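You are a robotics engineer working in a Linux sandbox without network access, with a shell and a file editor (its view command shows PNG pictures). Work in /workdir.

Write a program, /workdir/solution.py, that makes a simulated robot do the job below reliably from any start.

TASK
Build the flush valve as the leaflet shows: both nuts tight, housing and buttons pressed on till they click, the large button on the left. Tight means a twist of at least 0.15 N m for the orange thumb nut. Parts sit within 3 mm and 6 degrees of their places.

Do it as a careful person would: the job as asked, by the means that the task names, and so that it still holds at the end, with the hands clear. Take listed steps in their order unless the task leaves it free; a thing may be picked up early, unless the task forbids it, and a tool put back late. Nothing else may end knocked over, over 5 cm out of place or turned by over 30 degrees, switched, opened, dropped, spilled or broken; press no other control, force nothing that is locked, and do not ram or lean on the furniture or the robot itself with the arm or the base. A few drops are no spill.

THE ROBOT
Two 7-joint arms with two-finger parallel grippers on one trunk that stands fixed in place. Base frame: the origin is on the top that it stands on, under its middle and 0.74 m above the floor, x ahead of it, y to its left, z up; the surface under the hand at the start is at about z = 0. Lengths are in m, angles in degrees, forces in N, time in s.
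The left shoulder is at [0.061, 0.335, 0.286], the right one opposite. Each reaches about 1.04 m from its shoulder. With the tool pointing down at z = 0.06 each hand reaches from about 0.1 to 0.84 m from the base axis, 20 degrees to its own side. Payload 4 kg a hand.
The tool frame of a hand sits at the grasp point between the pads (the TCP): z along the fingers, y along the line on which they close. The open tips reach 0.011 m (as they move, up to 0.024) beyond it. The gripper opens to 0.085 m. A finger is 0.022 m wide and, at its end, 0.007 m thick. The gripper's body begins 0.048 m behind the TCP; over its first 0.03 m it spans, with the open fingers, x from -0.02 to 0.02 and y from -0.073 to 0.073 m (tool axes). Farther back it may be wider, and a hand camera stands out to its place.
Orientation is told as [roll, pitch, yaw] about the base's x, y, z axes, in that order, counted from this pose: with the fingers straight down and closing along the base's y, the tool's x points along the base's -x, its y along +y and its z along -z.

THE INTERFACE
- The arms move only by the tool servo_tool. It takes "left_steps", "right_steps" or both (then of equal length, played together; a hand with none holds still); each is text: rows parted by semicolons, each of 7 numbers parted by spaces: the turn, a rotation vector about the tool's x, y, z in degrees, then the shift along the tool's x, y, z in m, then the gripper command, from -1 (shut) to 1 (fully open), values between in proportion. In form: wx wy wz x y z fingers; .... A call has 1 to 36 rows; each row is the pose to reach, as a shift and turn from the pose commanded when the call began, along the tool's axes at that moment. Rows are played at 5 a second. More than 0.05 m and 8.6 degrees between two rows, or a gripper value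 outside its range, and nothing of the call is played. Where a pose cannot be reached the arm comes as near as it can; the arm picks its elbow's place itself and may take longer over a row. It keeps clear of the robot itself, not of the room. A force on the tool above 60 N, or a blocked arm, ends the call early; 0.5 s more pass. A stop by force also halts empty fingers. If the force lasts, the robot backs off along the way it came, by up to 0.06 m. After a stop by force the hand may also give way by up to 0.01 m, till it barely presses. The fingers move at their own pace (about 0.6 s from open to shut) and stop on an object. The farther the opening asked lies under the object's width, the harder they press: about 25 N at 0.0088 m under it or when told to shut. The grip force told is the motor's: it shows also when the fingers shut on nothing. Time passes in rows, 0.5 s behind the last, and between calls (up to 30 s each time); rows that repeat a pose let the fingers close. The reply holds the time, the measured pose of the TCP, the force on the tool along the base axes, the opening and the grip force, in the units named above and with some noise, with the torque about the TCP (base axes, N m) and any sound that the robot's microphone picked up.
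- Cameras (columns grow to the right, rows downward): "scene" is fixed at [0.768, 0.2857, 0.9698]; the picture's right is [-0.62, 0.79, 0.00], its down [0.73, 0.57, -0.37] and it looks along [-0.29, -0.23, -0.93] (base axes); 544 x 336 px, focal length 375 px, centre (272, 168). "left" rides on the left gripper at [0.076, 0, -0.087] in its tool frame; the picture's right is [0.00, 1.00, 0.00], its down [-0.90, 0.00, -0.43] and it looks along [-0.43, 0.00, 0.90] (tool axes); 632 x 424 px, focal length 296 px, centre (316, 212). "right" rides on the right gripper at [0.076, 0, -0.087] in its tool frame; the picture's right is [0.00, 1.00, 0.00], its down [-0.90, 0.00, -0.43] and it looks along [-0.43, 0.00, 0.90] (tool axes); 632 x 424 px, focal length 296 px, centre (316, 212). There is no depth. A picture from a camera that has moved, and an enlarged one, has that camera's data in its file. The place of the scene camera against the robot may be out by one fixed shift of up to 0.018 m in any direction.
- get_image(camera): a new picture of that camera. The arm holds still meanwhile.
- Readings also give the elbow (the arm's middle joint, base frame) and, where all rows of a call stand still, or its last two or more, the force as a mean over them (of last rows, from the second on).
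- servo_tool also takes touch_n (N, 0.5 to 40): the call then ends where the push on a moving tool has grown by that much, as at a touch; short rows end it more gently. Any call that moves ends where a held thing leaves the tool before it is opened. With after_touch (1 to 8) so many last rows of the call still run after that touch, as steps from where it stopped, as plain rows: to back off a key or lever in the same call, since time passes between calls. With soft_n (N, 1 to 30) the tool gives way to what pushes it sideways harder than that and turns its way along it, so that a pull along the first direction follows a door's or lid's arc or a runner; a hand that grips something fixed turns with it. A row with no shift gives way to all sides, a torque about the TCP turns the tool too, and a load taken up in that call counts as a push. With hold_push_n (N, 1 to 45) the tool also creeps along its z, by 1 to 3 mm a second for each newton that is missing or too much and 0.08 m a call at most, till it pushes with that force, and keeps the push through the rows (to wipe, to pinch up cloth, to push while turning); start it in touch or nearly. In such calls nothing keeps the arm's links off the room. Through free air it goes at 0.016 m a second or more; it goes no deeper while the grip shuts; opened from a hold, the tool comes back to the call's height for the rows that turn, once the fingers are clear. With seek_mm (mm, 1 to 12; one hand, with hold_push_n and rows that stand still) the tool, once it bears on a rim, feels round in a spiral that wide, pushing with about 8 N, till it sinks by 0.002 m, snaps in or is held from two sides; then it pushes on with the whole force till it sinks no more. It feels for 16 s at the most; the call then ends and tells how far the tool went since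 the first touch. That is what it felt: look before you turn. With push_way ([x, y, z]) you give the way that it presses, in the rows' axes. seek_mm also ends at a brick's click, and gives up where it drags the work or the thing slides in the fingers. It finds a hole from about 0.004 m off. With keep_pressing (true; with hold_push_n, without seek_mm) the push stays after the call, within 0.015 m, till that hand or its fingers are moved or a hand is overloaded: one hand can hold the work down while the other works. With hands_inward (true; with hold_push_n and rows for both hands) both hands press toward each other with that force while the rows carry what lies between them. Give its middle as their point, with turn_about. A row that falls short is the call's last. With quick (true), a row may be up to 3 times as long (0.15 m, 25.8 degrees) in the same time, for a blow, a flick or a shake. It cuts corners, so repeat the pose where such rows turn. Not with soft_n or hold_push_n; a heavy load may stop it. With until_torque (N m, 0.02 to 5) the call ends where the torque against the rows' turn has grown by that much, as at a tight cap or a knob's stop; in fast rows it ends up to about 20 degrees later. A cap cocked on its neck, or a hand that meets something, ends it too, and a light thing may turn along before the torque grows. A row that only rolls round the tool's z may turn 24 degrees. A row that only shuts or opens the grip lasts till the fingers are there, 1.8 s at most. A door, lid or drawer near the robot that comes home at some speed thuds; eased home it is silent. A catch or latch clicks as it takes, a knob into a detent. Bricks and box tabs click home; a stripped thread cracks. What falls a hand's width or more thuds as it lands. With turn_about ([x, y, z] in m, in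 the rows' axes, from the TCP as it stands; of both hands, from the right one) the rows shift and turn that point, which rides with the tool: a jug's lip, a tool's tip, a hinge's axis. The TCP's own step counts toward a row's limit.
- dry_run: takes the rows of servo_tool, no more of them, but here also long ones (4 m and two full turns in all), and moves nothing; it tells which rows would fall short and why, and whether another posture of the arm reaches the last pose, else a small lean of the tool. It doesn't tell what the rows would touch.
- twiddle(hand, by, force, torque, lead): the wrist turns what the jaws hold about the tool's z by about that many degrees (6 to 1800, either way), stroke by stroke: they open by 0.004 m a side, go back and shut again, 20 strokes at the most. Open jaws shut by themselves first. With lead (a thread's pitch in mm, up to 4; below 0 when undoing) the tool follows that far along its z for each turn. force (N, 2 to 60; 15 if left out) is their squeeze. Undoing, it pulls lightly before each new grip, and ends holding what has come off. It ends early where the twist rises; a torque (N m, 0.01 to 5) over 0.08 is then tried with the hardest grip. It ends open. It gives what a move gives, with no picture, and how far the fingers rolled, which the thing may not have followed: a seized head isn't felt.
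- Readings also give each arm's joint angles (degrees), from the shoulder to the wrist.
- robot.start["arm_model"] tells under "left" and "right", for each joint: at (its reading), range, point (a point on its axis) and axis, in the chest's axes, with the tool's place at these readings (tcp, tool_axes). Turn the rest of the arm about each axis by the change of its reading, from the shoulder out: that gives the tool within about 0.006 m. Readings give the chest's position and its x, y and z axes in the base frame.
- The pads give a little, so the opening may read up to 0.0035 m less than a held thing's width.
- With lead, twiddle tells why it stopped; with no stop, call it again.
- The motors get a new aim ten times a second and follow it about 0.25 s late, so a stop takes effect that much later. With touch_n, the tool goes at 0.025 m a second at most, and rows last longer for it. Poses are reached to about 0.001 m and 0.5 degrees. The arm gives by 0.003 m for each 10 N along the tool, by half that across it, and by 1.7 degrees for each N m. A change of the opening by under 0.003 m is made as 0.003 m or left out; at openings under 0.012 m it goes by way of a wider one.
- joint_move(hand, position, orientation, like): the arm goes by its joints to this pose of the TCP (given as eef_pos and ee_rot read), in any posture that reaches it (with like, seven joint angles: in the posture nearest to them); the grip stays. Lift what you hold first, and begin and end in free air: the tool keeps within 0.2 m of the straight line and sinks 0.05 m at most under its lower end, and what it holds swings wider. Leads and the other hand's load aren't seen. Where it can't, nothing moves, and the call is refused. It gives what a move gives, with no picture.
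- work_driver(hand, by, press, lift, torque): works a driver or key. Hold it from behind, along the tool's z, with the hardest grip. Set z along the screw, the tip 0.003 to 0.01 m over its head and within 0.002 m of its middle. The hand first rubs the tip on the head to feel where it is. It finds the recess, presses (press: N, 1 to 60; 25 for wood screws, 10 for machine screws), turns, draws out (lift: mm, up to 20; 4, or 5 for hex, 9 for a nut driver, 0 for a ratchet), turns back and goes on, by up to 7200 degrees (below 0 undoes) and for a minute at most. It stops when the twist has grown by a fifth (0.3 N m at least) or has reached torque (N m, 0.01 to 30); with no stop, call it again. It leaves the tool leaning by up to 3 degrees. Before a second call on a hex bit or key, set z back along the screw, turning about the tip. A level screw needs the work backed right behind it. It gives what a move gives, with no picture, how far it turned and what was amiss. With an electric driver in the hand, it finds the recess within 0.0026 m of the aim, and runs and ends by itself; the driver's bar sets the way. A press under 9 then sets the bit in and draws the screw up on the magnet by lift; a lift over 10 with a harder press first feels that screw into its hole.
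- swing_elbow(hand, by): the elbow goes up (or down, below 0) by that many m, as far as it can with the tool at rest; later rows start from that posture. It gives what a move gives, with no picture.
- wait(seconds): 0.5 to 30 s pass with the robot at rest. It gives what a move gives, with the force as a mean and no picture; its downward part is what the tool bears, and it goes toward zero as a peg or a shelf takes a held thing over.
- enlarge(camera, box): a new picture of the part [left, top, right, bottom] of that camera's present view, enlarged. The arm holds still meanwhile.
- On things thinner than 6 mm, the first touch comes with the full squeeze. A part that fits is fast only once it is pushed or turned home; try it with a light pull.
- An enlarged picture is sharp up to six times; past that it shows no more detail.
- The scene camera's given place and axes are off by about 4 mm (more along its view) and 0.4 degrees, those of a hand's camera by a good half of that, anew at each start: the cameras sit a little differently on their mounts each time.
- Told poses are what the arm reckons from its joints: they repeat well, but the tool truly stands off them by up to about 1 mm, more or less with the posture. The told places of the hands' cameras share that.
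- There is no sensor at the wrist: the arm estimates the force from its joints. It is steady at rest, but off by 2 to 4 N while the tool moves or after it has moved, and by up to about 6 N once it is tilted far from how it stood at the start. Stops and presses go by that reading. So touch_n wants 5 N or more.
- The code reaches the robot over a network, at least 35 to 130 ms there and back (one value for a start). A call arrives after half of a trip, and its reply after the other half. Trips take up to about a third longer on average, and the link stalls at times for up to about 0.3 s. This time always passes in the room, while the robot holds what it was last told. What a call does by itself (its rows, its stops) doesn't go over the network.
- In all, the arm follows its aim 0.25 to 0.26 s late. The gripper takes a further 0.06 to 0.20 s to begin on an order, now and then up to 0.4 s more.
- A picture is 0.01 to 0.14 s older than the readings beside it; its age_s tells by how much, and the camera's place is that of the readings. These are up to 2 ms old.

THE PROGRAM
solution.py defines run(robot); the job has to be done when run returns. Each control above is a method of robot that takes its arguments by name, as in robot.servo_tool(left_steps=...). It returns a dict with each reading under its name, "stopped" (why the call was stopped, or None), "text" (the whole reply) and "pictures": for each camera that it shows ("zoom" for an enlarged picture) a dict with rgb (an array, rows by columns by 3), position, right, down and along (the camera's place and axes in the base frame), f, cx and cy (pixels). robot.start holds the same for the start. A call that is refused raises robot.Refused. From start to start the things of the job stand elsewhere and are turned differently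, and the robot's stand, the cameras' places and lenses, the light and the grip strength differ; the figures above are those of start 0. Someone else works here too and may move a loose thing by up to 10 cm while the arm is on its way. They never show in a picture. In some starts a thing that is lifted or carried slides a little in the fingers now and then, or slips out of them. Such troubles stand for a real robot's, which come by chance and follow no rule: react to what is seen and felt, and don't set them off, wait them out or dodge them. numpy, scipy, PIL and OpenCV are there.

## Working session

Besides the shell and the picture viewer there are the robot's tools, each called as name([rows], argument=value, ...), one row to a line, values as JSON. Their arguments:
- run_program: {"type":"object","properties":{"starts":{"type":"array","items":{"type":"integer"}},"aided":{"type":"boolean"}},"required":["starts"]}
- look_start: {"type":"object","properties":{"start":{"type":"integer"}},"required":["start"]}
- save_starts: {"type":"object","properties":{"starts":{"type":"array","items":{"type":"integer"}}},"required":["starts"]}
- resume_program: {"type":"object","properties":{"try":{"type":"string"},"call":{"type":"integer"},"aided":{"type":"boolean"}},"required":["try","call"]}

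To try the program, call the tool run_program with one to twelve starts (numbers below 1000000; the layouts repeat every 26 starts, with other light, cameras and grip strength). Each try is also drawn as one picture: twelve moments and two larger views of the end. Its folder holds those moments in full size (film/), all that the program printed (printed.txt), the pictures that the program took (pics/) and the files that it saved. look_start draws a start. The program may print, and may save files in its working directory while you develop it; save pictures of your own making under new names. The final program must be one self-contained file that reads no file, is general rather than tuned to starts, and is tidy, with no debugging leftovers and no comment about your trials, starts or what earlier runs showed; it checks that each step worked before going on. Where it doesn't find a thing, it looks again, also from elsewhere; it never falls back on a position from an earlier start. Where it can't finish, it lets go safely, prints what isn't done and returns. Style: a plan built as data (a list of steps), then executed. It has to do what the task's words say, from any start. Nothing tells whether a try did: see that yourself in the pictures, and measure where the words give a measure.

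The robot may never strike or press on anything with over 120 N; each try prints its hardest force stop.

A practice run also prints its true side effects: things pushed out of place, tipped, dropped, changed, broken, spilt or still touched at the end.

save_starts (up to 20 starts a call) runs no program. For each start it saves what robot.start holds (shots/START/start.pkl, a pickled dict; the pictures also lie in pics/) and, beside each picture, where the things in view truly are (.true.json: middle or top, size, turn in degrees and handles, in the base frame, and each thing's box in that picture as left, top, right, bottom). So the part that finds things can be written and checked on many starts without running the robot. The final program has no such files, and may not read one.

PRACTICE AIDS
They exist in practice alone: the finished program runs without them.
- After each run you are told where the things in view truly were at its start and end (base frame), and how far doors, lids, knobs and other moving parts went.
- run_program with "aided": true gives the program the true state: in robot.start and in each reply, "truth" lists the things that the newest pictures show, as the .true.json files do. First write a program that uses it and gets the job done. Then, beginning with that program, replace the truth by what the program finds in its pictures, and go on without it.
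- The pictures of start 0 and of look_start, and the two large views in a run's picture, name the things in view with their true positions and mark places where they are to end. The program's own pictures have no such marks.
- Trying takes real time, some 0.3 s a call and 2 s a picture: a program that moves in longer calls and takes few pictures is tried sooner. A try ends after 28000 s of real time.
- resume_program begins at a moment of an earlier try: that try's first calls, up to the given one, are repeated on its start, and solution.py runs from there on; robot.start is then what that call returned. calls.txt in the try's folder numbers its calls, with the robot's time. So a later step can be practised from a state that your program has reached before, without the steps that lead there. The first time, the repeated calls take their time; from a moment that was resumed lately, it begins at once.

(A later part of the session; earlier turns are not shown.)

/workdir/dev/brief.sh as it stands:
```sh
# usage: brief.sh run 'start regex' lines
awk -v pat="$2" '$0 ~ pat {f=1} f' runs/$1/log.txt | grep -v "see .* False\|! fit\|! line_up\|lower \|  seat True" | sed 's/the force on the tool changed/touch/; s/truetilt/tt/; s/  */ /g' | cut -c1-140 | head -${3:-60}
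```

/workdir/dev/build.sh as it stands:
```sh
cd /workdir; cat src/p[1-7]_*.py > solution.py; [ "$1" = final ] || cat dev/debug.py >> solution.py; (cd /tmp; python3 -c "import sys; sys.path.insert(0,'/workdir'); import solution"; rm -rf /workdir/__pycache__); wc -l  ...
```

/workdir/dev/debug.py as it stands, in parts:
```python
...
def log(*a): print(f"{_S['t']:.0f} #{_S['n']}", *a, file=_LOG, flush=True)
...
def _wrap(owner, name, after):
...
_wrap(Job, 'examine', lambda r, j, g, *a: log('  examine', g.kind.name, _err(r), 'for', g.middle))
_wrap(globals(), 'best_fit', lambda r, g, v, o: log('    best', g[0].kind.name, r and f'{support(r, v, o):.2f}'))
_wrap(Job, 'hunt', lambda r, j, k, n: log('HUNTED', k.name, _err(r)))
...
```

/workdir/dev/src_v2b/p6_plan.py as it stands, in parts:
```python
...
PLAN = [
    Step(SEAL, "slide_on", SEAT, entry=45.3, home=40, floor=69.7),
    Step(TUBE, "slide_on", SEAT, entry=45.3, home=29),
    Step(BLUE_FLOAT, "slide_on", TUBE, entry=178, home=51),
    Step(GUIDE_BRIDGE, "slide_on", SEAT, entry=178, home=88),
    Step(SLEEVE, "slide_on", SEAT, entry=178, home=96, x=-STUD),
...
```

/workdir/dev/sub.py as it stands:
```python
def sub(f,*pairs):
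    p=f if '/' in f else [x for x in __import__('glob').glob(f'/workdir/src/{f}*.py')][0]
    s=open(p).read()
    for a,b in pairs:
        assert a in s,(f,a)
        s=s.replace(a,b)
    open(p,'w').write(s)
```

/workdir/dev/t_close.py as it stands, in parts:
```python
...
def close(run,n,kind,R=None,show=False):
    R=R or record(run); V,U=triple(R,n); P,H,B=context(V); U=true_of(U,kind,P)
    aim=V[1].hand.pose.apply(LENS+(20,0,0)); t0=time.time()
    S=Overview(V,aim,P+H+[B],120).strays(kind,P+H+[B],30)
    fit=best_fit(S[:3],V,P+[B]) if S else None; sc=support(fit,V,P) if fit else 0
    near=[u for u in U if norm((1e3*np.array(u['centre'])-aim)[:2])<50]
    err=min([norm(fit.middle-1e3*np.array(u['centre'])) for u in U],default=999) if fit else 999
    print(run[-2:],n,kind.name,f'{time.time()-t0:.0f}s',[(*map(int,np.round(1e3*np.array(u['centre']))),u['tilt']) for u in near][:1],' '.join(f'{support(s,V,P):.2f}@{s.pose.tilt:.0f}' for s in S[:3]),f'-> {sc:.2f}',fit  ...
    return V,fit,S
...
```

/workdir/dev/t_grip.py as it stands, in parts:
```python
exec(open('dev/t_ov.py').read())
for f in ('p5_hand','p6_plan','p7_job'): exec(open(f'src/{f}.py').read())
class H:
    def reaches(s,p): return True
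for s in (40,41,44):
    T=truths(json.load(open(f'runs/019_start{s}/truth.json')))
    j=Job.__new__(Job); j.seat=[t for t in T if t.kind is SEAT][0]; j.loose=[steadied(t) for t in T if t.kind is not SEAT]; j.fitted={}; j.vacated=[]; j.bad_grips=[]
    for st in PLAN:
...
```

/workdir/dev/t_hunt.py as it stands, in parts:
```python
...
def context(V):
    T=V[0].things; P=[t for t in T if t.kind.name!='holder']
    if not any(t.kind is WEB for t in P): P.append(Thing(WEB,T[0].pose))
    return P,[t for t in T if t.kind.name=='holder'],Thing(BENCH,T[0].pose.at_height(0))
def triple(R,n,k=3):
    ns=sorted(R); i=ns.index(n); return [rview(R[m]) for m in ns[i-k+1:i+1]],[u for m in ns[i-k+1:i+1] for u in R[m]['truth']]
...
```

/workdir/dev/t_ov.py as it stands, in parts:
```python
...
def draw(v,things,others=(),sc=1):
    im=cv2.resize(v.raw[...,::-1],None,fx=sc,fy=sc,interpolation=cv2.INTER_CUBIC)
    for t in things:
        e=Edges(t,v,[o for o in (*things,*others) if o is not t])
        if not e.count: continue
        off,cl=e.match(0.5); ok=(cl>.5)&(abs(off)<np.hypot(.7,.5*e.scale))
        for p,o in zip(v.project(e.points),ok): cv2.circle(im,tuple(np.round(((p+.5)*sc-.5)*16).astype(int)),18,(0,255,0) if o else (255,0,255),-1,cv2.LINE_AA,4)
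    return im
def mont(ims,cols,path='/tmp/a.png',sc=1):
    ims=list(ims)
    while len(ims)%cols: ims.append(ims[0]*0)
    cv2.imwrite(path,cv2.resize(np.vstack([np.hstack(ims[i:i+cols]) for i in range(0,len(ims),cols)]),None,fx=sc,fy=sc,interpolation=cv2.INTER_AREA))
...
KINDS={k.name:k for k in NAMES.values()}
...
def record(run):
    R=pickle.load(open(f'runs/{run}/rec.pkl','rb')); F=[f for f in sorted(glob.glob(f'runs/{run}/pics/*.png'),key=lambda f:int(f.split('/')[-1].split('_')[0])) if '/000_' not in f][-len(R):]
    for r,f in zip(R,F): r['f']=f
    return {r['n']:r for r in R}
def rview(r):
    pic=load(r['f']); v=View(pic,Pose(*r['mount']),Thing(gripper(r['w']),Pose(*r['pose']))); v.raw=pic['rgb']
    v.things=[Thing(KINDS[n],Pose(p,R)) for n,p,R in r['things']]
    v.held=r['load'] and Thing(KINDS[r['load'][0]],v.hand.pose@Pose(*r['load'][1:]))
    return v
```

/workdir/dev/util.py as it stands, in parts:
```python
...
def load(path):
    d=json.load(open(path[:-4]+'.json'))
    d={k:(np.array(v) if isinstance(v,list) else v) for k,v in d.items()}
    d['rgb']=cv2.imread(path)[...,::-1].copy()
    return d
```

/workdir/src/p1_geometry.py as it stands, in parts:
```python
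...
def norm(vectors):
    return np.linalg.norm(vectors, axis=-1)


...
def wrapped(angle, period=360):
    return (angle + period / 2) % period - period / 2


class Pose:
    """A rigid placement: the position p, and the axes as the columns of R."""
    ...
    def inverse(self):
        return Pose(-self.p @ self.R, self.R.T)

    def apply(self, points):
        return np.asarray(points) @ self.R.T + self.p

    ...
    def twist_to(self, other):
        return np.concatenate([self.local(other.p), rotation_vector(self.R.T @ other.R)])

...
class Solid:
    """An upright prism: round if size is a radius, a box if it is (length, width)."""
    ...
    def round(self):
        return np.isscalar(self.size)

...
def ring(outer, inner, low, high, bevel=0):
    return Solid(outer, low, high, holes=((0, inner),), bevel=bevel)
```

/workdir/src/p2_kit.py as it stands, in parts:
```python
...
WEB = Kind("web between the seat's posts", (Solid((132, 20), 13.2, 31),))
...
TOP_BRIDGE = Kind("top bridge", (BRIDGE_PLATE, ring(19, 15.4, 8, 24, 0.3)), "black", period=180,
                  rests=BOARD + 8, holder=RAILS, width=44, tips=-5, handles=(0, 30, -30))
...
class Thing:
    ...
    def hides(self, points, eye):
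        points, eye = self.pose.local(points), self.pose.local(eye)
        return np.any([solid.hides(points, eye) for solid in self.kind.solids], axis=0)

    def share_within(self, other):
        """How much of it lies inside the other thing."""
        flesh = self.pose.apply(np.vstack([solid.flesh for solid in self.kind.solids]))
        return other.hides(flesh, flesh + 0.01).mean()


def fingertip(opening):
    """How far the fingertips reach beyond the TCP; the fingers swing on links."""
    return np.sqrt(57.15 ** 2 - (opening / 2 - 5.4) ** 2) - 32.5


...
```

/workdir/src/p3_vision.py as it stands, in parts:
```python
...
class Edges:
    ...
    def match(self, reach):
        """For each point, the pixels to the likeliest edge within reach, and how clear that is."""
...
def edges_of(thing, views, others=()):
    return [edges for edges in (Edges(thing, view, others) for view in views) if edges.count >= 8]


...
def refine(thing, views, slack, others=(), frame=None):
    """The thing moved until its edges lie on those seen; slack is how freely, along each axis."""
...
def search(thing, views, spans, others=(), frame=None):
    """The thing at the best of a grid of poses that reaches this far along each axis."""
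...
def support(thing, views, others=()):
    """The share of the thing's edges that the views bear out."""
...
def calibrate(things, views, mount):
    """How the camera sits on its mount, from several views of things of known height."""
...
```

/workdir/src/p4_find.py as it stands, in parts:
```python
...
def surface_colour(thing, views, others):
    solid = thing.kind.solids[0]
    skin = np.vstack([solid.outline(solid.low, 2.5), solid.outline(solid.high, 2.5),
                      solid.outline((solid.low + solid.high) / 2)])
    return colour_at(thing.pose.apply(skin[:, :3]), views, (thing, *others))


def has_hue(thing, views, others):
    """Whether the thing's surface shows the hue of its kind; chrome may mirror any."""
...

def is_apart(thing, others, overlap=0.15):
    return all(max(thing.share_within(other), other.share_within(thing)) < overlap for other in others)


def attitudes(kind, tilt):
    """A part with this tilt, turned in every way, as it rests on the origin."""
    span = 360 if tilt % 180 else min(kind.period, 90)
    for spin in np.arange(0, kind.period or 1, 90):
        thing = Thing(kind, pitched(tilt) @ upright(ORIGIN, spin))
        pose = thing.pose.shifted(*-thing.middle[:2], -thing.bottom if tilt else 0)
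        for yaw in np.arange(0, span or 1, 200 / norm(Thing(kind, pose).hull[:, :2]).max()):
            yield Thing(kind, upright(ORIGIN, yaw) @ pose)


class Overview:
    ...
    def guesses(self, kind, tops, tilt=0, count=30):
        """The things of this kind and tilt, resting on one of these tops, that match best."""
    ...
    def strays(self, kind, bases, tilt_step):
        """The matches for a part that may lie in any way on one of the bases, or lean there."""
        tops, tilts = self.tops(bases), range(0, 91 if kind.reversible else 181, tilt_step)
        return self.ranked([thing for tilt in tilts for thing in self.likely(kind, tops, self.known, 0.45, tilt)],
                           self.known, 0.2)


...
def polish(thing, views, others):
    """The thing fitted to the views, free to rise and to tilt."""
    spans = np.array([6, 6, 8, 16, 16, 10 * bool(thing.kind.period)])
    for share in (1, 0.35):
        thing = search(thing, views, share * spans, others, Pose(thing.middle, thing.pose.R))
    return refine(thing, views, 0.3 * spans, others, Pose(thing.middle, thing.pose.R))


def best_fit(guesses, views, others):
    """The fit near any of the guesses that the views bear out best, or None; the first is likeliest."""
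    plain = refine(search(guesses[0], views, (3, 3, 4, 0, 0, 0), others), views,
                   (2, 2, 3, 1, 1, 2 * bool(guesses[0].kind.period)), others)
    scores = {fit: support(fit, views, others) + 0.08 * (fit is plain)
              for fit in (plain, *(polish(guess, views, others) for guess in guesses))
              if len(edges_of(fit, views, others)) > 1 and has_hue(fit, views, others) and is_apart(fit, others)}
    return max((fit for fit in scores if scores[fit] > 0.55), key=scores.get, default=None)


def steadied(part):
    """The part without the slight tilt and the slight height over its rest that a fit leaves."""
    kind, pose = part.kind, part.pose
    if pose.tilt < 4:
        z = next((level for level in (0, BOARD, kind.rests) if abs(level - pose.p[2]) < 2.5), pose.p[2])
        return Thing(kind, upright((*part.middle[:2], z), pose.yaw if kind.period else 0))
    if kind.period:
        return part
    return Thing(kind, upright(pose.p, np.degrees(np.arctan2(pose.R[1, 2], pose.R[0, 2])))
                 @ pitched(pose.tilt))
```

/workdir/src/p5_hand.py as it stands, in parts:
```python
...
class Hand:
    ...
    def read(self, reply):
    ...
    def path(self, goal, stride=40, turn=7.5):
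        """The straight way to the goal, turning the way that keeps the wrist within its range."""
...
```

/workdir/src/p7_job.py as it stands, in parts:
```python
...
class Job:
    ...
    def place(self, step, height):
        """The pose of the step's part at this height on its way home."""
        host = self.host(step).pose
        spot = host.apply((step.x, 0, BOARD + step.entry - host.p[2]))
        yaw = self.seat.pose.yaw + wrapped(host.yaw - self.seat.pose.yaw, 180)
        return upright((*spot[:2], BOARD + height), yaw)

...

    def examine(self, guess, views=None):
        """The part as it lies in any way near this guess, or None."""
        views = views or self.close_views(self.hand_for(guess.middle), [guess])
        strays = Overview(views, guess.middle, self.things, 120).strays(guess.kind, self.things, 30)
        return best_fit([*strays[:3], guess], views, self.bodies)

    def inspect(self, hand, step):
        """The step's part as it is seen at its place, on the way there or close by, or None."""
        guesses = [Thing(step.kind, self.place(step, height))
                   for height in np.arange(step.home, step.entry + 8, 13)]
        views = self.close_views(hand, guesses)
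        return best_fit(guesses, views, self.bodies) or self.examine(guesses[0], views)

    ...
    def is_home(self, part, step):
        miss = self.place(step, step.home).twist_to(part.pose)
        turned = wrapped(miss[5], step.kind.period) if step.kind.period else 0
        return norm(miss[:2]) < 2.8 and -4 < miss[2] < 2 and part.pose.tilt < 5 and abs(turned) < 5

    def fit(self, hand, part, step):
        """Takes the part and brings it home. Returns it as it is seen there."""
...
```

View /tmp/a.png

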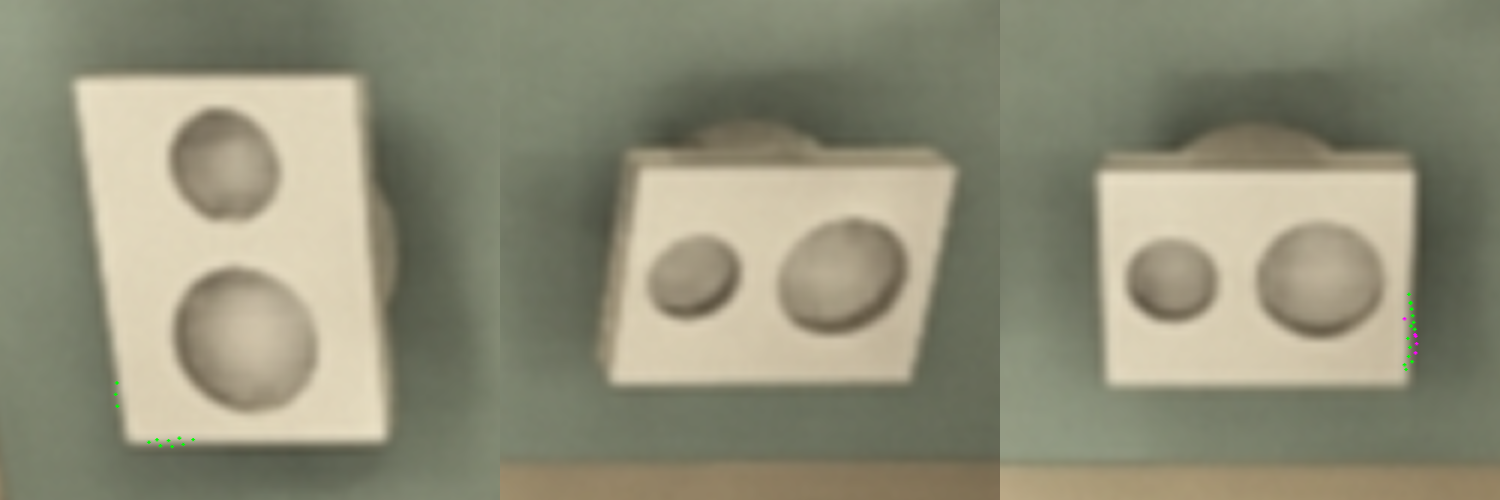

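```bash
cd /workdir; python3 - <<'E'
import sys; sys.path.insert(0,'dev')
from sub import sub
sub('p3',("max(len(shares), 25)","max(len(shares), 25 * len(views))"))
E
export OMP_NUM_THREADS=1; (timeout 570 python3 dev/t_surv.py 029_start76 028_start{65,70,71,72,73,74,75} > /tmp/h1.txt 2>&1;  timeout 400 python3 dev/t_close.py 029_start78 >> /tmp/h1.txt 2>&1 ) & (timeout 570 python3 dev/t_hunt.py 029_start81,544,"small button" 029_start81,562,"small button" 029_start79,497,"small button" 029_start79,617,"small button" 029_start76,689,"small button" 029_start78,471,"button housing" 029_start83,58,seal 029_start77,578,"thumb nut" 029_start84,257,"top bridge" > /tmp/h2.txt 2>&1); wait; cat /tmp/h1.txt /tmp/h2.txt
```

```text
029_start76 13 18s ['large button 0.52/0.29', 'small button 0.51/0.34']
028_start65 13 20s ['large button 0.52/0.31', 'small button 0.54/0.00']
028_start70 13 19s ['large button 0.57/0.00', 'small button 0.50/0.00']
028_start71 13 18s ['large button 0.55/0.00', 'small button 0.46/0.00']
028_start72 13 19s ['large button 0.49/0.32', 'small button 0.46/0.00']
028_start73 13 16s ['large button 0.50/0.28', 'small button 0.40/0.00']
028_start74 13 21s ['large button 0.49/0.00', 'small button 0.42/0.00']
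028_start75 13 18s ['large button 0.53/0.27', 'small button 0.52/0.00']
78 290 thumb nut 12s [] 0.85@180 0.60@0 0.53@150 -> 0.81 [445. 227.  16.] @179 err 1.9
78 296 thumb nut 16s [(446, 227, 18, 180)] 0.79@180 0.61@0 0.58@150 -> 0.81 [445. 227.  18.] @179 err 0.7
78 308 thumb nut 11s [(446, 227, 18, 180)] 0.83@180 0.63@0 0.54@150 -> 0.84 [445. 227.  17.] @180 err 1.3
78 339 thumb nut 14s [(585, 214, 24, 90)] 0.64@90 0.43@30 0.38@0 -> 0.63 [584. 218.  22.] @91 err 4.4
78 378 thumb nut 10s [(580, 215, 18, 0)] 0.78@0 0.55@180 0.46@30 -> 0.80 [579. 215.  17.] @0 err 1.5
78 465 button housing 38s [] 0.59@30 0.35@120 0.33@0 -> 0.96 [399. 139.  31.] @29 err 2.0
78 477 button housing 40s [(400, 138, 33, 29)] 0.64@30 0.42@0 0.37@30 -> 0.95 [400. 138.  32.] @29 err 0.7
78 483 button housing 36s [] 0.59@0 0.49@30 0.43@90 -> 0.88 [399. 138.  31.] @29 err 1.7
78 489 button housing 38s [] 0.68@120 0.33@150 0.34@0 -> 0.00 None
78 501 button housing 40s [(400, 138, 33, 29)] 0.60@30 0.41@90 0.41@0 -> 0.92 [400. 138.  32.] @29 err 0.7
78 529 button housing 36s [(460, 241, 24, 0)] 0.95@0 0.50@30 0.44@0 -> 0.97 [460. 241.  23.] @0 err 0.8
78 610 small button 12s [] 0.53@0 0.47@30 0.30@60 -> 0.00 None
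78 622 small button 11s [] 0.56@0 0.52@30 0.39@60 -> 0.00 None
78 628 small button 8s [] 0.35@0 0.30@30 0.24@0 -> 0.00 None
029_start81 544 small button 37s [(370, 237, 19, 90)] *0.22@45 *0.22@90 0.19@45 || 0.45@0 0.43@0 0.37@45 0.34@90
029_start81 562 small button 36s [(370, 237, 19, 90)] *0.28@90 *0.25@45 *0.26@0 0.24@45 || 0.45@0 0.29@45 0.28@0 0.23@90
029_start79 497 small button 36s [(392, -40, 18, 90)] 0.19@45 0.26@90 0.18@0 0.23@45 || 0.44@0 0.32@45 0.27@45 0.24@0
029_start79 617 small button 37s [(392, -40, 18, 90)] 0.33@0 0.27@45 0.24@45 0.23@0 || 0.44@0 0.35@45 0.35@90 0.32@0
029_start76 689 small button 40s [(429, 27, 35, 0)] 0.35@0 0.33@45 0.25@0 0.26@0 || 0.34@0 0.27@45 0.27@45 0.27@45
029_start78 471 button housing 109s [(400, 138, 33, 29)] *0.44@45 *0.41@0 0.34@45 0.20@180 || 0.38@45 *0.34@0 0.27@90
029_start83 58 seal 34s [(501, -136, 22, 20)] *0.51@0 *0.24@45 || 
029_start77 578 thumb nut 23s [(548, 263, 21, 39)] *0.61@45 *0.41@135 *0.40@0 0.36@135 || 0.31@90 0.24@135
029_start84 257 top bridge 109s [(481, 194, 30, 24)] *0.28@45 *0.30@180 *0.29@0 0.27@90 || 0.29@90 0.25@90 0.21@90
```

```bash
cd /workdir; sh dev/brief.sh 029_start85 'DROP top' 30; python3 - <<'E'
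import pickle
R=pickle.load(open('runs/029_start85/rec.pkl','rb'))
print([(r['n'],round(r['pose'][0][2])) for r in R if r['n']>290][:30])
print([u for r in R[-12:] for u in r['truth'] if 'black' in u['name']][:1])
E
```

```text
460 #293 DROP top bridge [461.3 -36.2 234.2]
469 #301 examine top bridge NONE
469 #301 inspect top bridge None
651 #340 see top bridge True 0.30 at [ 692.2 -245.8 25.2] tilt 175.0 err [ 303.2 -256.8 -17.7] tt 141
651 #340 see top bridge True 0.29 at [ 692.3 -111.6 25.2] tilt 175.0 err [ 303.3 -120.5 -17.7] tt 141
667 #346 examine top bridge NONE
677 #352 examine top bridge NONE
708 #359 ! hunt Defeat('the top bridge was not found')
[(292, 235), (297, 265), (299, 265), (301, 264), (303, 300), (305, 300), (307, 300), (309, 300), (311, 300), (313, 300), (315, 301), (317, 299), (319, 300), (322, 301), (324, 301), (326, 300), (329, 300), (331, 300), (333, 300), (336, 300), (338, 301), (340, 300), (342, 265), (344, 265), (346, 264), (348, 265), (350, 264), (352, 264), (355, 300), (357, 299)]
[{'name': 'black top bridge', 'centre': [0.389, 0.01, 0.031], 'size': [0.136, 0.044, 0.024], 'yaw': 81.0, 'tilt': 141, 'foot_top_z': [-0.002, 0.064]}]
```

```bash
cd /workdir; export OMP_NUM_THREADS=1; (python3 dev/t_close.py 029_start85,301,"top bridge" 029_start84,263,"top bridge" 029_start76,809,"small button" 029_start79,560,"small button" > /tmp/h1.txt 2>&1 ) & (timeout 570 python3 dev/t_hunt.py 029_start85,307,"top bridge" 029_start85,313,"top bridge" > /tmp/h2.txt 2>&1); wait; cat /tmp/h1.txt /tmp/h2.txt
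cat > /tmp/t.py <<'E'
exec(open('dev/t_hunt.py').read().rsplit("if __name__",1)[0])
R=record('029_start85'); mont([rview(R[k]).raw[...,::-1] for k in (297,299,301,303,305,307)],3,sc=.8)
E
python3 /tmp/t.py
```

```text
85 301 top bridge 45s [] 0.31@60 0.34@60 0.33@60 -> 0.00 None
84 263 top bridge 36s [(481, 194, 30, 24)] 0.40@150 0.34@30 0.34@180 -> 0.64 [479. 187.  15.] @155 err 16.7
76 809 small button 8s [(429, 27, 35, 0)] 0.78@0 0.46@30 0.38@90 -> 0.80 [430.  26.  34.] @1 err 1.6
79 560 small button 9s [] 0.41@30 0.37@0 0.37@90 -> 0.00 None
029_start85 307 top bridge 104s [(389, 10, 31, 141)] *0.37@135 0.27@45 0.26@90 0.24@45 || 0.31@90 0.21@135 0.21@0
029_start85 313 top bridge 106s [(389, 10, 31, 141)] 0.46@90 *0.35@135 0.32@90 0.23@45 || 0.42@90 0.39@90 0.25@180
```

View /tmp/a.png

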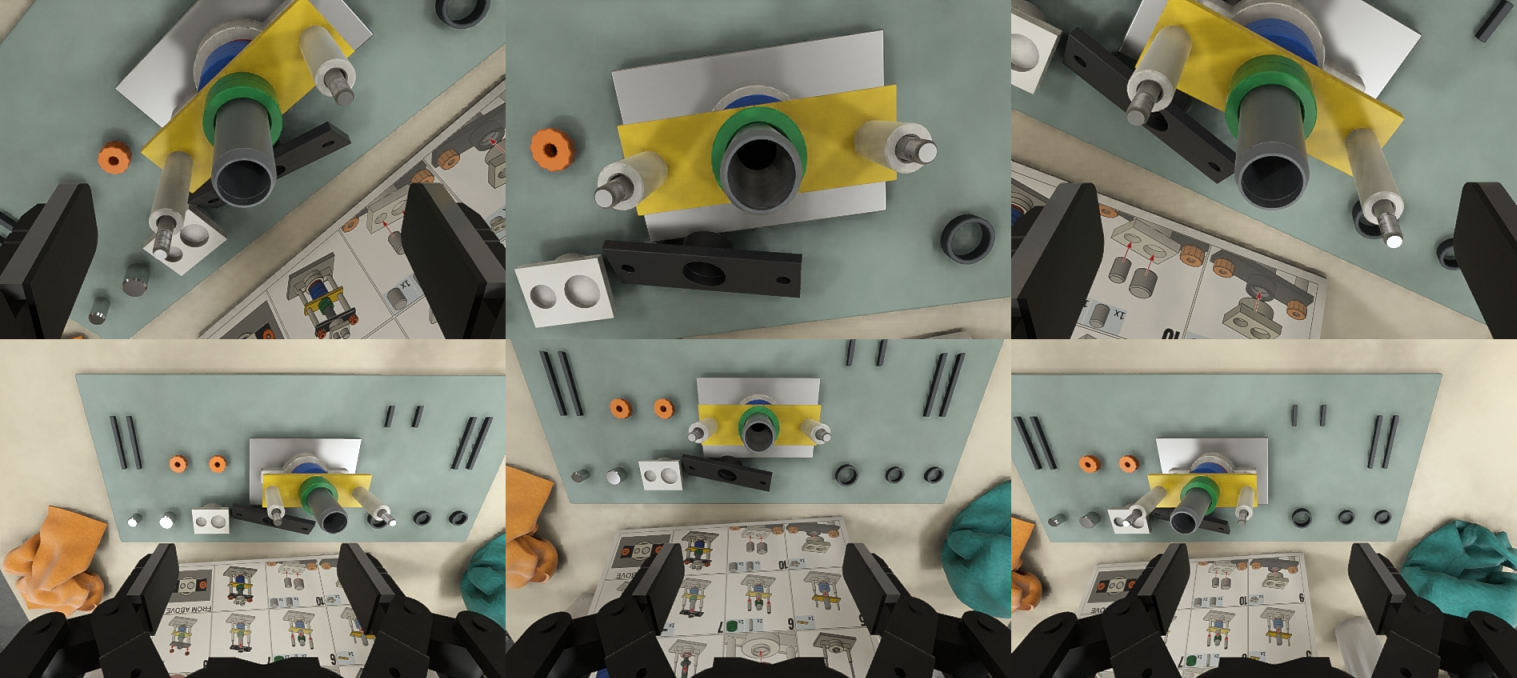

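```bash
cd /workdir; cat > /tmp/t.py <<'E'
exec(open("dev/t_close.py").read().rsplit("if __name__",1)[0])
R=record('029_start84'); V,fit,S=close('029_start84',263,TOP_BRIDGE,R); P,H,B=context(V); F=[]
for s in S[:5]:
    f=polish(s,V,P+[B]); F.append(f); print(s.middle,f'{s.pose.tilt:.0f}->',f.middle,f'{f.pose.tilt:.0f} {support(f,V,P):.2f} bottom {f.bottom:.1f}',[(o.kind.name,round(f.share_within(o),2),round(o.share_within(f),2)) for o in P+[B] if not is_apart(f,[o],.01)])
mont([draw(v,[F[k]],P) for k in (0,1) for v in V],3,sc=.8)
E
OMP_NUM_THREADS=1 python3 /tmp/t.py | cut -c1-400
```

```text
84 263 top bridge 33s [(481, 194, 30, 24)] 0.40@150 0.34@30 0.34@180 -> 0.64 [479. 187.  15.] @155 err 16.7
[479.49 186.72  19.48] 150-> [479.46 187.42  14.79] 157 0.65 bottom -3.4 [('thumb nut', np.float64(0.02), np.float64(0.09)), ('board and free table', np.float64(0.14), np.float64(0.0))]
[480.66 191.16  21.39] 30-> [481.82 193.29  29.67] 23 0.72 bottom 9.5 []
[481.15 191.03  21.7 ] 180-> [479.43 187.42  14.79] 156 0.66 bottom -3.4 [('thumb nut', np.float64(0.02), np.float64(0.13)), ('board and free table', np.float64(0.15), np.float64(0.0))]
[479.75 190.61  22.  ] 0-> [481.83 193.29  29.67] 23 0.73 bottom 9.5 []
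[488.37 163.39  68.  ] 90-> [485.03 165.18  76.12] 89 0.19 bottom 5.4 [('board and free table', np.float64(0.03), np.float64(0.0))]
```

View /tmp/a.png

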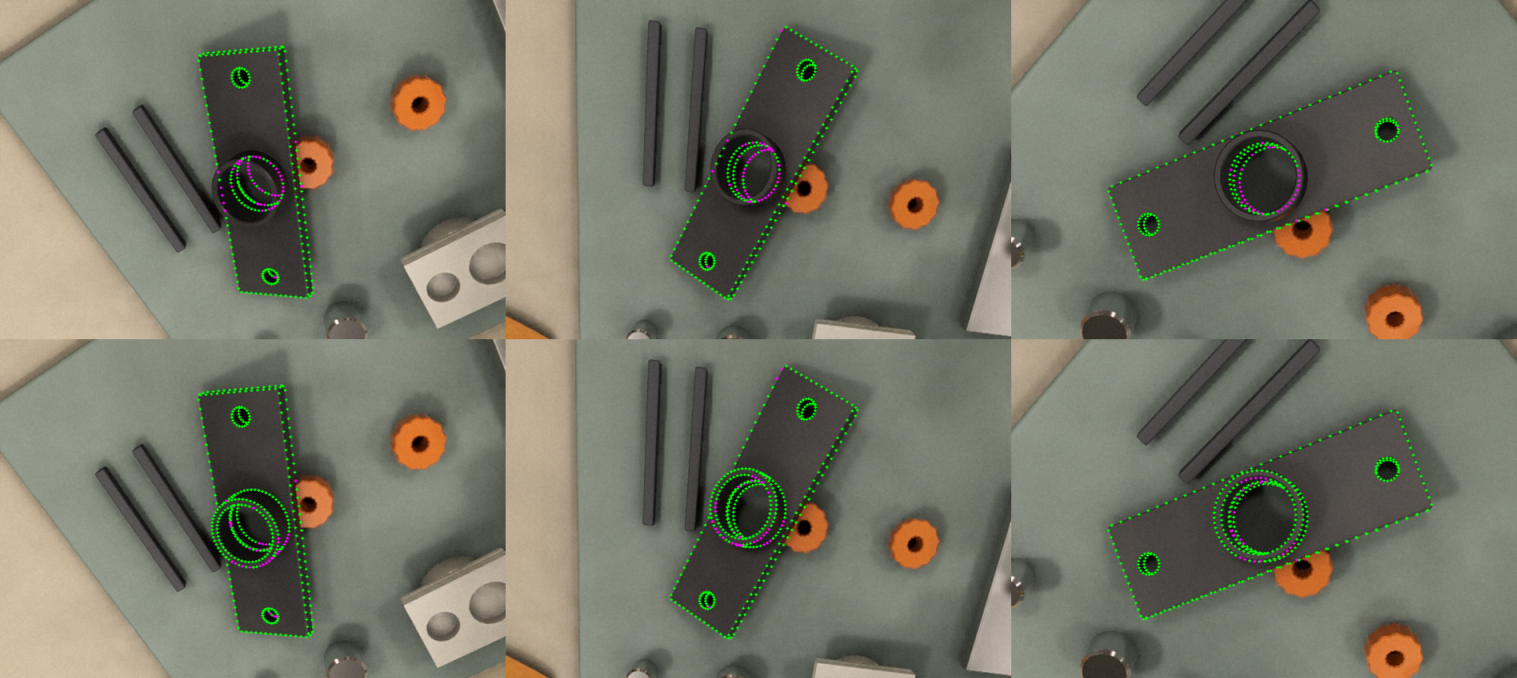

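```bash
cd /workdir; cat > dev/t_cal.py <<'E'
exec(open('dev/t_hunt.py').read().rsplit("if __name__",1)[0])
for run in sys.argv[1:]:
    R=record(run); ns=sorted(R); out=[]
    for h in (0,1):
        V,U=triple(R,ns[7*h+6],7); T=rview(R[ns[7*h+7]]).things; seat=T[0]
        parts=[t for t in T[1:] if (t.middle-seat.middle)[1]*(1-2*h)>0 and t.kind is not WEB]
        m0=Pose(*R[ns[7*h+4]]['mount']); m1=Pose(*next(R[k]['mount'] for k in ns[7*h+7:] if R[k]['hand']==R[ns[7*h]]['hand']))
        m=calibrate([seat,*parts],V,m0); out.append(f'{m1.twist_to(m)} sup {support(seat,V[1:4]):.3f}')
    print(run,*out)
E
export OMP_NUM_THREADS=1; python3 dev/t_cal.py 029_start{76..80}; python3 - <<'E'
import sys; sys.path.insert(0,'dev')
from sub import sub
sub('p2',('''    Solid(34.2, 13.2, 39, bevel=0.3),
    ring(16.2, 13.3, 39, 45.3, 0.2),''','''    ring(34.2, 14.5, 13.2, 39, 0.3),
    ring(16.2, 13.3, 5, 45.3, 0.2),'''))
sub('p4',("overlap=0.15","overlap=0.06"),("others, 0.1), others, 0.27","others, 0.1), others, 0.27"),
("+ 0.08 * (fit is plain)\n","+ 0.08 * (fit is plain and abs(wrapped(fit.pose.tilt, 90)) < 4)\n"))
E
echo; python3 dev/t_cal.py 029_start{76..80}
```

```text
029_start76 [-0.04  0.04  0.03  0.01  0.01 -0.  ] sup 0.785 [ 0.14 -0.14  0.19  0.   -0.02 -0.02] sup 0.715
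029_start77 [ 0.01 -0.05 -0.03 -0.01 -0.    0.  ] sup 0.825 [ 0.04 -0.04  0.17  0.01 -0.01  0.  ] sup 0.775
029_start78 [ 0.   -0.08  0.   -0.01 -0.    0.01] sup 0.838 [-0.04 -0.15  0.27 -0.    0.    0.03] sup 0.850
029_start79 [ 0.02  0.03  0.01  0.   -0.    0.  ] sup 0.836 [-0.03 -0.08  0.13  0.    0.01  0.  ] sup 0.816
029_start80 [ 0.01 -0.04 -0.01 -0.01 -0.    0.  ] sup 0.828 [ 0.02 -0.13  0.13 -0.   -0.   -0.  ] sup 0.819

029_start76 [-0.03  0.02  0.05  0.    0.01 -0.  ] sup 0.793 [ 0.14 -0.2   0.21 -0.01 -0.02 -0.02] sup 0.712
029_start77 [ 0.   -0.05 -0.03 -0.01 -0.   -0.  ] sup 0.826 [ 0.03 -0.08  0.2   0.01 -0.   -0.  ] sup 0.773
029_start78 [ 0.01 -0.07  0.01 -0.01 -0.    0.01] sup 0.838 [-0.04 -0.14  0.28 -0.    0.    0.03] sup 0.853
029_start79 [ 0.03  0.02  0.02  0.   -0.   -0.  ] sup 0.840 [-0.03 -0.09  0.13  0.    0.01  0.  ] sup 0.822
029_start80 [ 0.02 -0.05 -0.   -0.01 -0.    0.  ] sup 0.831 [ 0.05 -0.17  0.12 -0.01 -0.01 -0.  ] sup 0.824
```

```bash
cd /workdir; python3 - <<'E'
import sys; sys.path.insert(0,'dev')
from sub import sub
s=open('src/p4_find.py').read()
a=s.index('def best_fit'); b=s.index('def steadied')
s=s[:a]+s[b:]
a=s.index('def is_apart'); b=s.index('def attitudes')
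s=s[:a]+'''def is_apart(thing, others, overlap):
    """Whether less than this share of the thing lies inside any one of the others."""
    flesh = thing.pose.apply(np.vstack([solid.flesh for solid in thing.kind.solids]))
    return all(other.hides(flesh, flesh + 0.01).mean() < overlap for other in others)


'''+s[b:]
open('src/p4_find.py','w').write(s)
s=open('src/p2_kit.py').read()
a=s.index('\n    def share_within'); b=s.index('\n\ndef fingertip')
open('src/p2_kit.py','w').write(s[:a]+s[b:])
sub('p7',('''    def examine(self, guess''','''    def best_fit(self, guesses, views):
        """The possible fit near any of the guesses that the views bear out best, or None."""
        first, others, scores = guesses[0], self.bodies, {}
        plain = refine(search(first, views, (3, 3, 4, 0, 0, 0), others), views,
                       (2, 2, 3, 1, 1, 2 * bool(first.kind.period)), others)
        for fit in (plain, *(polish(guess, views, others) for guess in guesses)):
            if (is_apart(fit, [self.bench, *self.valve], 0.06) and is_apart(fit, self.loose, 0.45)
                    and len(edges_of(fit, views, others)) > 1 and has_hue(fit, views, others)):
                likeliest = fit is plain and abs(wrapped(fit.pose.tilt, 90)) < 4
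                scores[fit] = support(fit, views, others) + 0.08 * likeliest
        return max((fit for fit in scores if scores[fit] > 0.55), key=scores.get, default=None)

    def examine(self, guess'''),
("return best_fit([*strays[:3], guess], views, self.bodies)","return self.best_fit([*strays[:4], guess], views)"),
("return best_fit(guesses, views, self.bodies) or","return self.best_fit(guesses, views) or"))
sub('dev/debug.py',("_wrap(globals(), 'best_fit', lambda r, g, v, o: log('    best', g[0].kind.name, r and f'{support(r, v, o):.2f}'))","_wrap(Job, 'best_fit', lambda r, j, g, v: log('    best', g[0].kind.name, r and f'{support(r, v, j.bodies):.2f}'))"))
sub('dev/t_hunt.py',("def triple(","""for f in ('p5_hand','p6_plan','p7_job'): exec(open(f'src/{f}.py').read())
def job(V):
    P,H,B=context(V); j=Job.__new__(Job); j.seat,j.bench,j.holders=P[0],B,H
    F=[t for t in P[1:] if t.kind is not WEB and norm((t.pose.p-P[0].pose.p)[:2])<60 and t.pose.p[2]>30]
    j.fitted=dict(zip(PLAN,F)); j.loose=[t for t in P[1:] if t.kind is not WEB and t not in F]; return j
def triple("""))
sub('dev/t_close.py',("best_fit(S[:3],V,P+[B])","job(V).best_fit(S[:4],V)"))
E
cat > dev/t_ins.py <<'E'
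exec(open('dev/t_hunt.py').read().rsplit("if __name__",1)[0])
for run in sys.argv[1:]:
    R=record(run); L=open(f'runs/{run}/log.txt').read().split('\n'); out=[]; k=0
    for i,l in enumerate(L):
        m=re.match(r'\d+ #(\d+)   inspect ([a-z ]+) ',l)
        if not m: continue
        V,U=triple(R,int(m[1])); j=job(V); kind=KINDS[m[2].strip()]; st=PLAN[len(j.fitted)]
        if st.kind is not kind: print('skip',kind.name); continue
        if 'DONE' not in L[i+1] and (k:=k+1)>4: continue
        G=[Thing(st.kind,j.place(st,h)) for h in np.arange(st.home,st.entry+8,13)][:2]
        f=j.best_fit(G,V)
        out.append(kind.name[:3]+kind.name[-3:]+('' if 'DONE' in L[i+1] else '(x)')+(f' {support(f,V,j.bodies):.2f}'+'~'*(not is_apart(f,j.valve,.02))+'!'*(not j.is_home(f,st)) if f else ' NONE'))
    print(run[-2:],' | '.join(out),flush=True)
E
export OMP_NUM_THREADS=1; (timeout 570 python3 dev/t_ins.py 029_start{76..80}  > /tmp/h1.txt 2>&1 & timeout 570 python3 dev/t_ins.py  029_start{81..85} > /tmp/h2.txt 2>&1; wait); cat /tmp/h1.txt /tmp/h2.txt; python3 dev/t_close.py 029_start84,263,"top bridge"
```

```text
76 seaeal 0.84 | oveube 0.71 | laroat(x) NONE | laroat 0.82 | guidge 0.82 | spaeve 0.79 | spaeve 0.81 | smaoat 0.89 | topdge 0.80 | thunut 0.82 | thunut 0.74 | buting NONE | larton 0.87 | smaton(x) NONE | smaton(x) NONE | smaton(x) NONE
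77 seaeal 0.88 | oveube 0.74 | laroat 0.85 | guidge 0.82 | spaeve 0.84 | spaeve 0.82 | smaoat 0.85 | topdge 0.80 | thunut(x) NONE | thunut 0.79
78 seaeal 0.93 | oveube 0.86 | laroat 0.88 | guidge 0.89 | spaeve 0.89 | spaeve 0.83 | smaoat 0.92 | topdge 0.83 | thunut(x) NONE | thunut 0.83 | thunut 0.81 | buting(x) NONE | buting 0.92 | larton 0.87 | smaton(x) NONE | smaton(x) NONE
79 seaeal 0.94 | oveube 0.79 | laroat 0.89 | guidge 0.88 | spaeve 0.87 | spaeve 0.86 | smaoat 0.90 | topdge 0.82 | thunut 0.80 | thunut 0.83 | buting 0.92 | larton 0.87 | smaton(x) NONE
80 seaeal 0.88 | oveube 0.77 | laroat 0.87 | guidge 0.87 | spaeve 0.88 | spaeve 0.86 | smaoat 0.86 | topdge 0.80 | thunut(x) NONE | thunut(x) NONE | thunut(x) NONE | thunut(x) NONE
81 seaeal 0.92 | oveube 0.81 | laroat 0.88 | guidge 0.86 | spaeve 0.84 | spaeve 0.84 | smaoat 0.91 | topdge 0.85 | thunut 0.81 | thunut 0.82 | buting 0.90 | larton 0.87 | smaton(x) NONE | smaton(x) NONE | smaton(x) NONE | smaton(x) NONE
82 seaeal 0.87 | oveube 0.81 | laroat 0.88 | guidge 0.90 | spaeve 0.87 | spaeve 0.86 | smaoat 0.88 | topdge 0.80 | thunut 0.83 | thunut 0.80 | buting 0.93 | larton 0.90 | smaton 0.80
83 seaeal(x) NONE | seaeal(x) 0.87! | seaeal(x) 0.81! | seaeal 0.83 | oveube 0.72 | laroat 0.78 | guidge 0.77 | spaeve 0.80 | spaeve 0.81 | smaoat 0.89 | topdge 0.84 | thunut(x) NONE | thunut 0.78 | thunut 0.81 | buting 0.92 | larton 0.87
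84 seaeal 0.87 | oveube 0.78 | laroat 0.89 | guidge 0.79 | spaeve 0.86 | spaeve 0.85 | smaoat 0.87 | topdge 0.78 | thunut 0.78 | thunut 0.78 | buting 0.74 | larton 0.79 | smaton 0.83
85 seaeal 0.93 | oveube 0.83 | laroat 0.91 | guidge 0.89 | spaeve 0.88 | spaeve 0.85 | smaoat 0.90 | topdge(x) NONE
84 263 top bridge 33s [(481, 194, 30, 24)] 0.40@150 0.34@30 0.34@180 -> 0.73 [482. 193.  30.] @23 err 1.1
```

```bash
cd /workdir; grep -n -B6 "inspect button housing" runs/029_start76/log.txt | cut -c1-150; cat > /tmp/t.py <<'E'
exec(open('dev/t_hunt.py').read().rsplit("if __name__",1)[0])
R=record('029_start76'); n=int(re.search(r'#(\d+)   inspect button housing',open('runs/029_start76/log.txt').read())[1])
V,U=triple(R,n); j=job(V); st=PLAN[len(j.fitted)]; g=Thing(st.kind,j.place(st,st.home))
p=refine(search(g,V,(3,3,4,0,0,0),j.bodies),V,(2,2,3,1,1,2),j.bodies); q=polish(g,V,j.bodies)
for f in p,q: print(g.pose.twist_to(f.pose),support(f,V,j.bodies),has_hue(f,V,j.bodies),surface_colour(f,V,j.bodies),[o.kind.name for o in j.bodies if not is_apart(f,[o],.06)])
mont([draw(v,[p],j.bodies) for v in V],3,sc=.8)
E
python3 /tmp/t.py
```

```text
412-1058 #499      servo_tool 16 [460.8 -35.2 207.4] F [-2.1  0.   9.4]   
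413-1059 #500      servo_tool 22 [460.1 -34.8 206.4] F [-6.2  3.2 19.2]  {'heard': 'snap'} 
414-1069 #509     see button housing True 0.74 at [460.  -35.9 173.8] tilt 0.4 err [ 0.1  0.1 -0.2] truetilt 0
415-1069 #509     see button housing True 0.72 at [460.7 -36.5 174.7] tilt 0.7 err [ 0.6 -0.4  0.7] truetilt 0
416-1069 #509     see button housing True 0.72 at [460.7 -36.5 174.8] tilt 0.6 err [ 0.6 -0.4  0.8] truetilt 0
417-1069 #509   examine button housing at [460.  -35.9 173.8] tilt 0.4 err [ 0.1  0.1 -0.2] truetilt 0
418:1069 #509   inspect button housing [-0.7  0.1 -0.2  0.4 -0.1  0. ]
[-1.2  -0.54  0.44 -0.38  0.13 -0.24] 0.7809488541612658 True [205.32 192.62 166.88] ['top bridge']
[-1.38 -0.71  0.73 -0.74  0.33 -0.29] 0.7721408440331576 True [208.76 195.53 170.08] ['top bridge']
```

View /tmp/a.png

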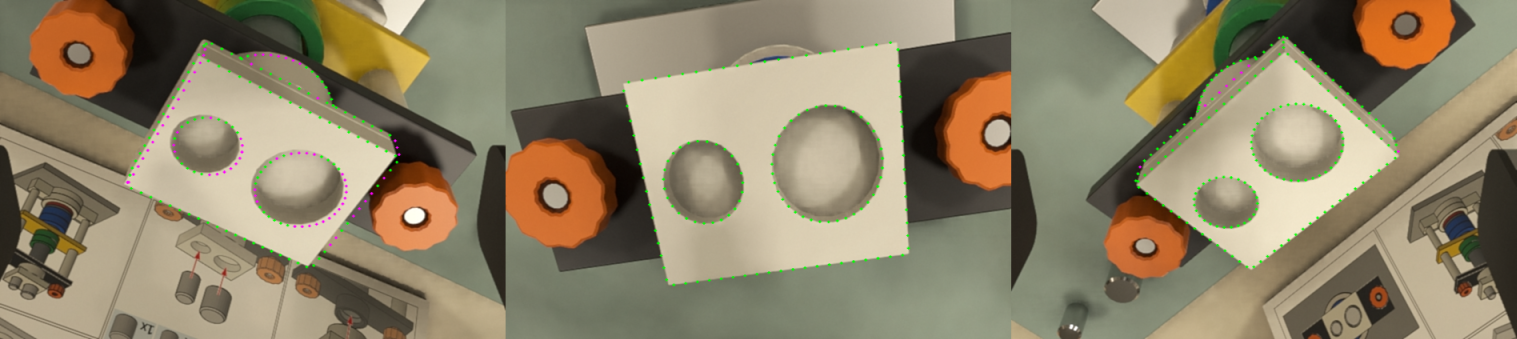

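```bash
cd /workdir; cat > /tmp/t.py <<'E'
exec(open('dev/t_hunt.py').read().rsplit("if __name__",1)[0])
D=[]
for s in (76,77,79,84):
    R=record(f'029_start{s}'); ref={}
    rows=[]
    for n,r in R.items():
        js=json.load(open(r['f'][:-4]+'.json')); js=js.get('camera',js)
        pic=load(r['f']); ax=np.column_stack([pic[k] for k in('right','down','along')])
        told=Pose(1000*np.array(pic['position']),Rotation.from_matrix(ax).as_matrix()); rel=Pose(*r['pose']).inverse()@told
        rows.append((n,r['hand'],rel.p,js.get('age_s')))
    for h in ('left','right'):
        med=np.median([r[2] for r in rows if r[1]==h],axis=0)
        d=[(norm(r[2]-med),r[0],r[3]) for r in rows if r[1]==h]
        print(s,h,len(d),np.percentile([x[0] for x in d],[50,90,99]),[(round(a,1),b,c) for a,b,c in sorted(d)[::-1][:6]])
E
python3 /tmp/t.py; grep -n "^50[0-9] " runs/029_start76/all.txt | cut -c1-220; cat runs/029_start76/pics/54[0-9]_zoom.json | head -c 700
```

```text
76 left 139 [0.34 0.63 0.88] [(np.float64(0.9), 477, 0.106), (np.float64(0.9), 590, 0.103), (np.float64(0.9), 388, 0.075), (np.float64(0.8), 493, 0.093), (np.float64(0.8), 695, 0.082), (np.float64(0.7), 496, 0.108)]
76 right 140 [0.32 0.53 0.79] [(np.float64(0.8), 90, 0.089), (np.float64(0.8), 730, 0.097), (np.float64(0.8), 716, 0.094), (np.float64(0.7), 24, 0.102), (np.float64(0.7), 22, 0.085), (np.float64(0.6), 118, 0.103)]
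77 left 188 [0.34 0.61 0.96] [(np.float64(1.2), 642, 0.022), (np.float64(1.0), 757, 0.022), (np.float64(1.0), 491, 0.046), (np.float64(0.9), 652, 0.034), (np.float64(0.9), 793, 0.028), (np.float64(0.8), 11, 0.025)]
77 right 101 [0.3  0.62 0.95] [(np.float64(1.1), 226, 0.028), (np.float64(1.0), 185, 0.034), (np.float64(0.8), 276, 0.019), (np.float64(0.8), 236, 0.03), (np.float64(0.8), 104, 0.038), (np.float64(0.8), 151, 0.029)]
79 left 160 [0.34 0.62 0.82] [(np.float64(1.0), 7, 0.024), (np.float64(0.8), 515, 0.039), (np.float64(0.8), 413, 0.053), (np.float64(0.8), 466, 0.043), (np.float64(0.8), 562, 0.049), (np.float64(0.8), 13, 0.024)]
79 right 137 [0.34 0.56 1.07] [(np.float64(1.2), 647, 0.044), (np.float64(1.1), 150, 0.039), (np.float64(1.0), 530, 0.033), (np.float64(0.8), 643, 0.041), (np.float64(0.8), 91, 0.041), (np.float64(0.8), 619, 0.044)]
84 left 105 [0.35 0.67 0.97] [(np.float64(1.3), 383, 0.09), (np.float64(1.0), 437, 0.087), (np.float64(0.9), 306, 0.075), (np.float64(0.8), 295, 0.091), (np.float64(0.8), 278, 0.07), (np.float64(0.8), 389, 0.092)]
84 right 61 [0.31 0.58 1.01] [(np.float64(1.3), 103, 0.07), (np.float64(0.8), 135, 0.098), (np.float64(0.8), 181, 0.085), (np.float64(0.8), 178, 0.095), (np.float64(0.6), 174, 0.074), (np.float64(0.6), 22, 0.074)]
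327:500 left -0.00000 0.00000 -0.00000 -0.00000 0.00000 -0.00000 -1.00000 [460.1 -34.8 206.4] [  0.2  -0.2 -90.3] F [-6.2  3.2 19.2] w 46.1  snap
328:501 left -0.00000 0.00000 -0.00000 -0.00000 0.00000 -0.00000 0.24941 [460.  -34.8 206.3] [  0.2  -0.2 -90.2] F [-0.5 -1.2  0.2] w 53.2  
329:502 left 0.00000 0.00000 -0.00000 -0.00000 -0.00000 -0.02503 0.24941 [460.7 -34.7 219.6] [  0.1   0.1 -90.3] F [-0.5 -0.9 -1.1] w 53.2  
330:503 left -0.00000 0.00000 0.00000 0.00008 0.00008 -0.04540 0.24941 [460.7 -34.3 265. ] [  0.1   0.2 -90.2] F [ 0.3 -1.9 -0.5] w 53.2  
331:504 left 0.02561 -0.16558 59.72485 0.01658 0.02876 0.00009 1.00000 [489.8 -18.1 264.3] [   0.1   -0.1 -149.9] F [-0.4 -0.9  0.1] w 85.3  
332:506 left 0.03230 0.01589 37.52502 -0.07848 -0.03415 -0.00016 1.00000 [404.1 -28.1 265.4] [  0.    0.1 172.4] F [ 0.2  0.5 -0.7] w 85.3  
333:508 left -0.00816 -0.02411 37.47500 0.08309 0.02058 0.00014 1.00000 [484.7 -58.9 265.1] [  0.3  -0.2 135.2] F [-0.8  0.  -1. ] w 85.3  
{"position": [0.4604, -0.0361, 0.3285], "right": [1.0, -0.0017, 0.0029], "down": [-0.0028, -0.9027, 0.4303], "along": [0.0018, -0.4303, -0.9027], "f": 532.1, "cx": 332.2, "cy": 380.6, "age_s": 0.093}{"position": [0.4597, 0.0408, 0.3268], "right": [1.0, 0.0056, -0.0015], "down": [0.0057, -0.9035, 0.4286], "along": [0.001, -0.4286, -0.9035], "f": 565.8, "cx": 334.1, "cy": 145.2, "age_s": 0.108}
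```

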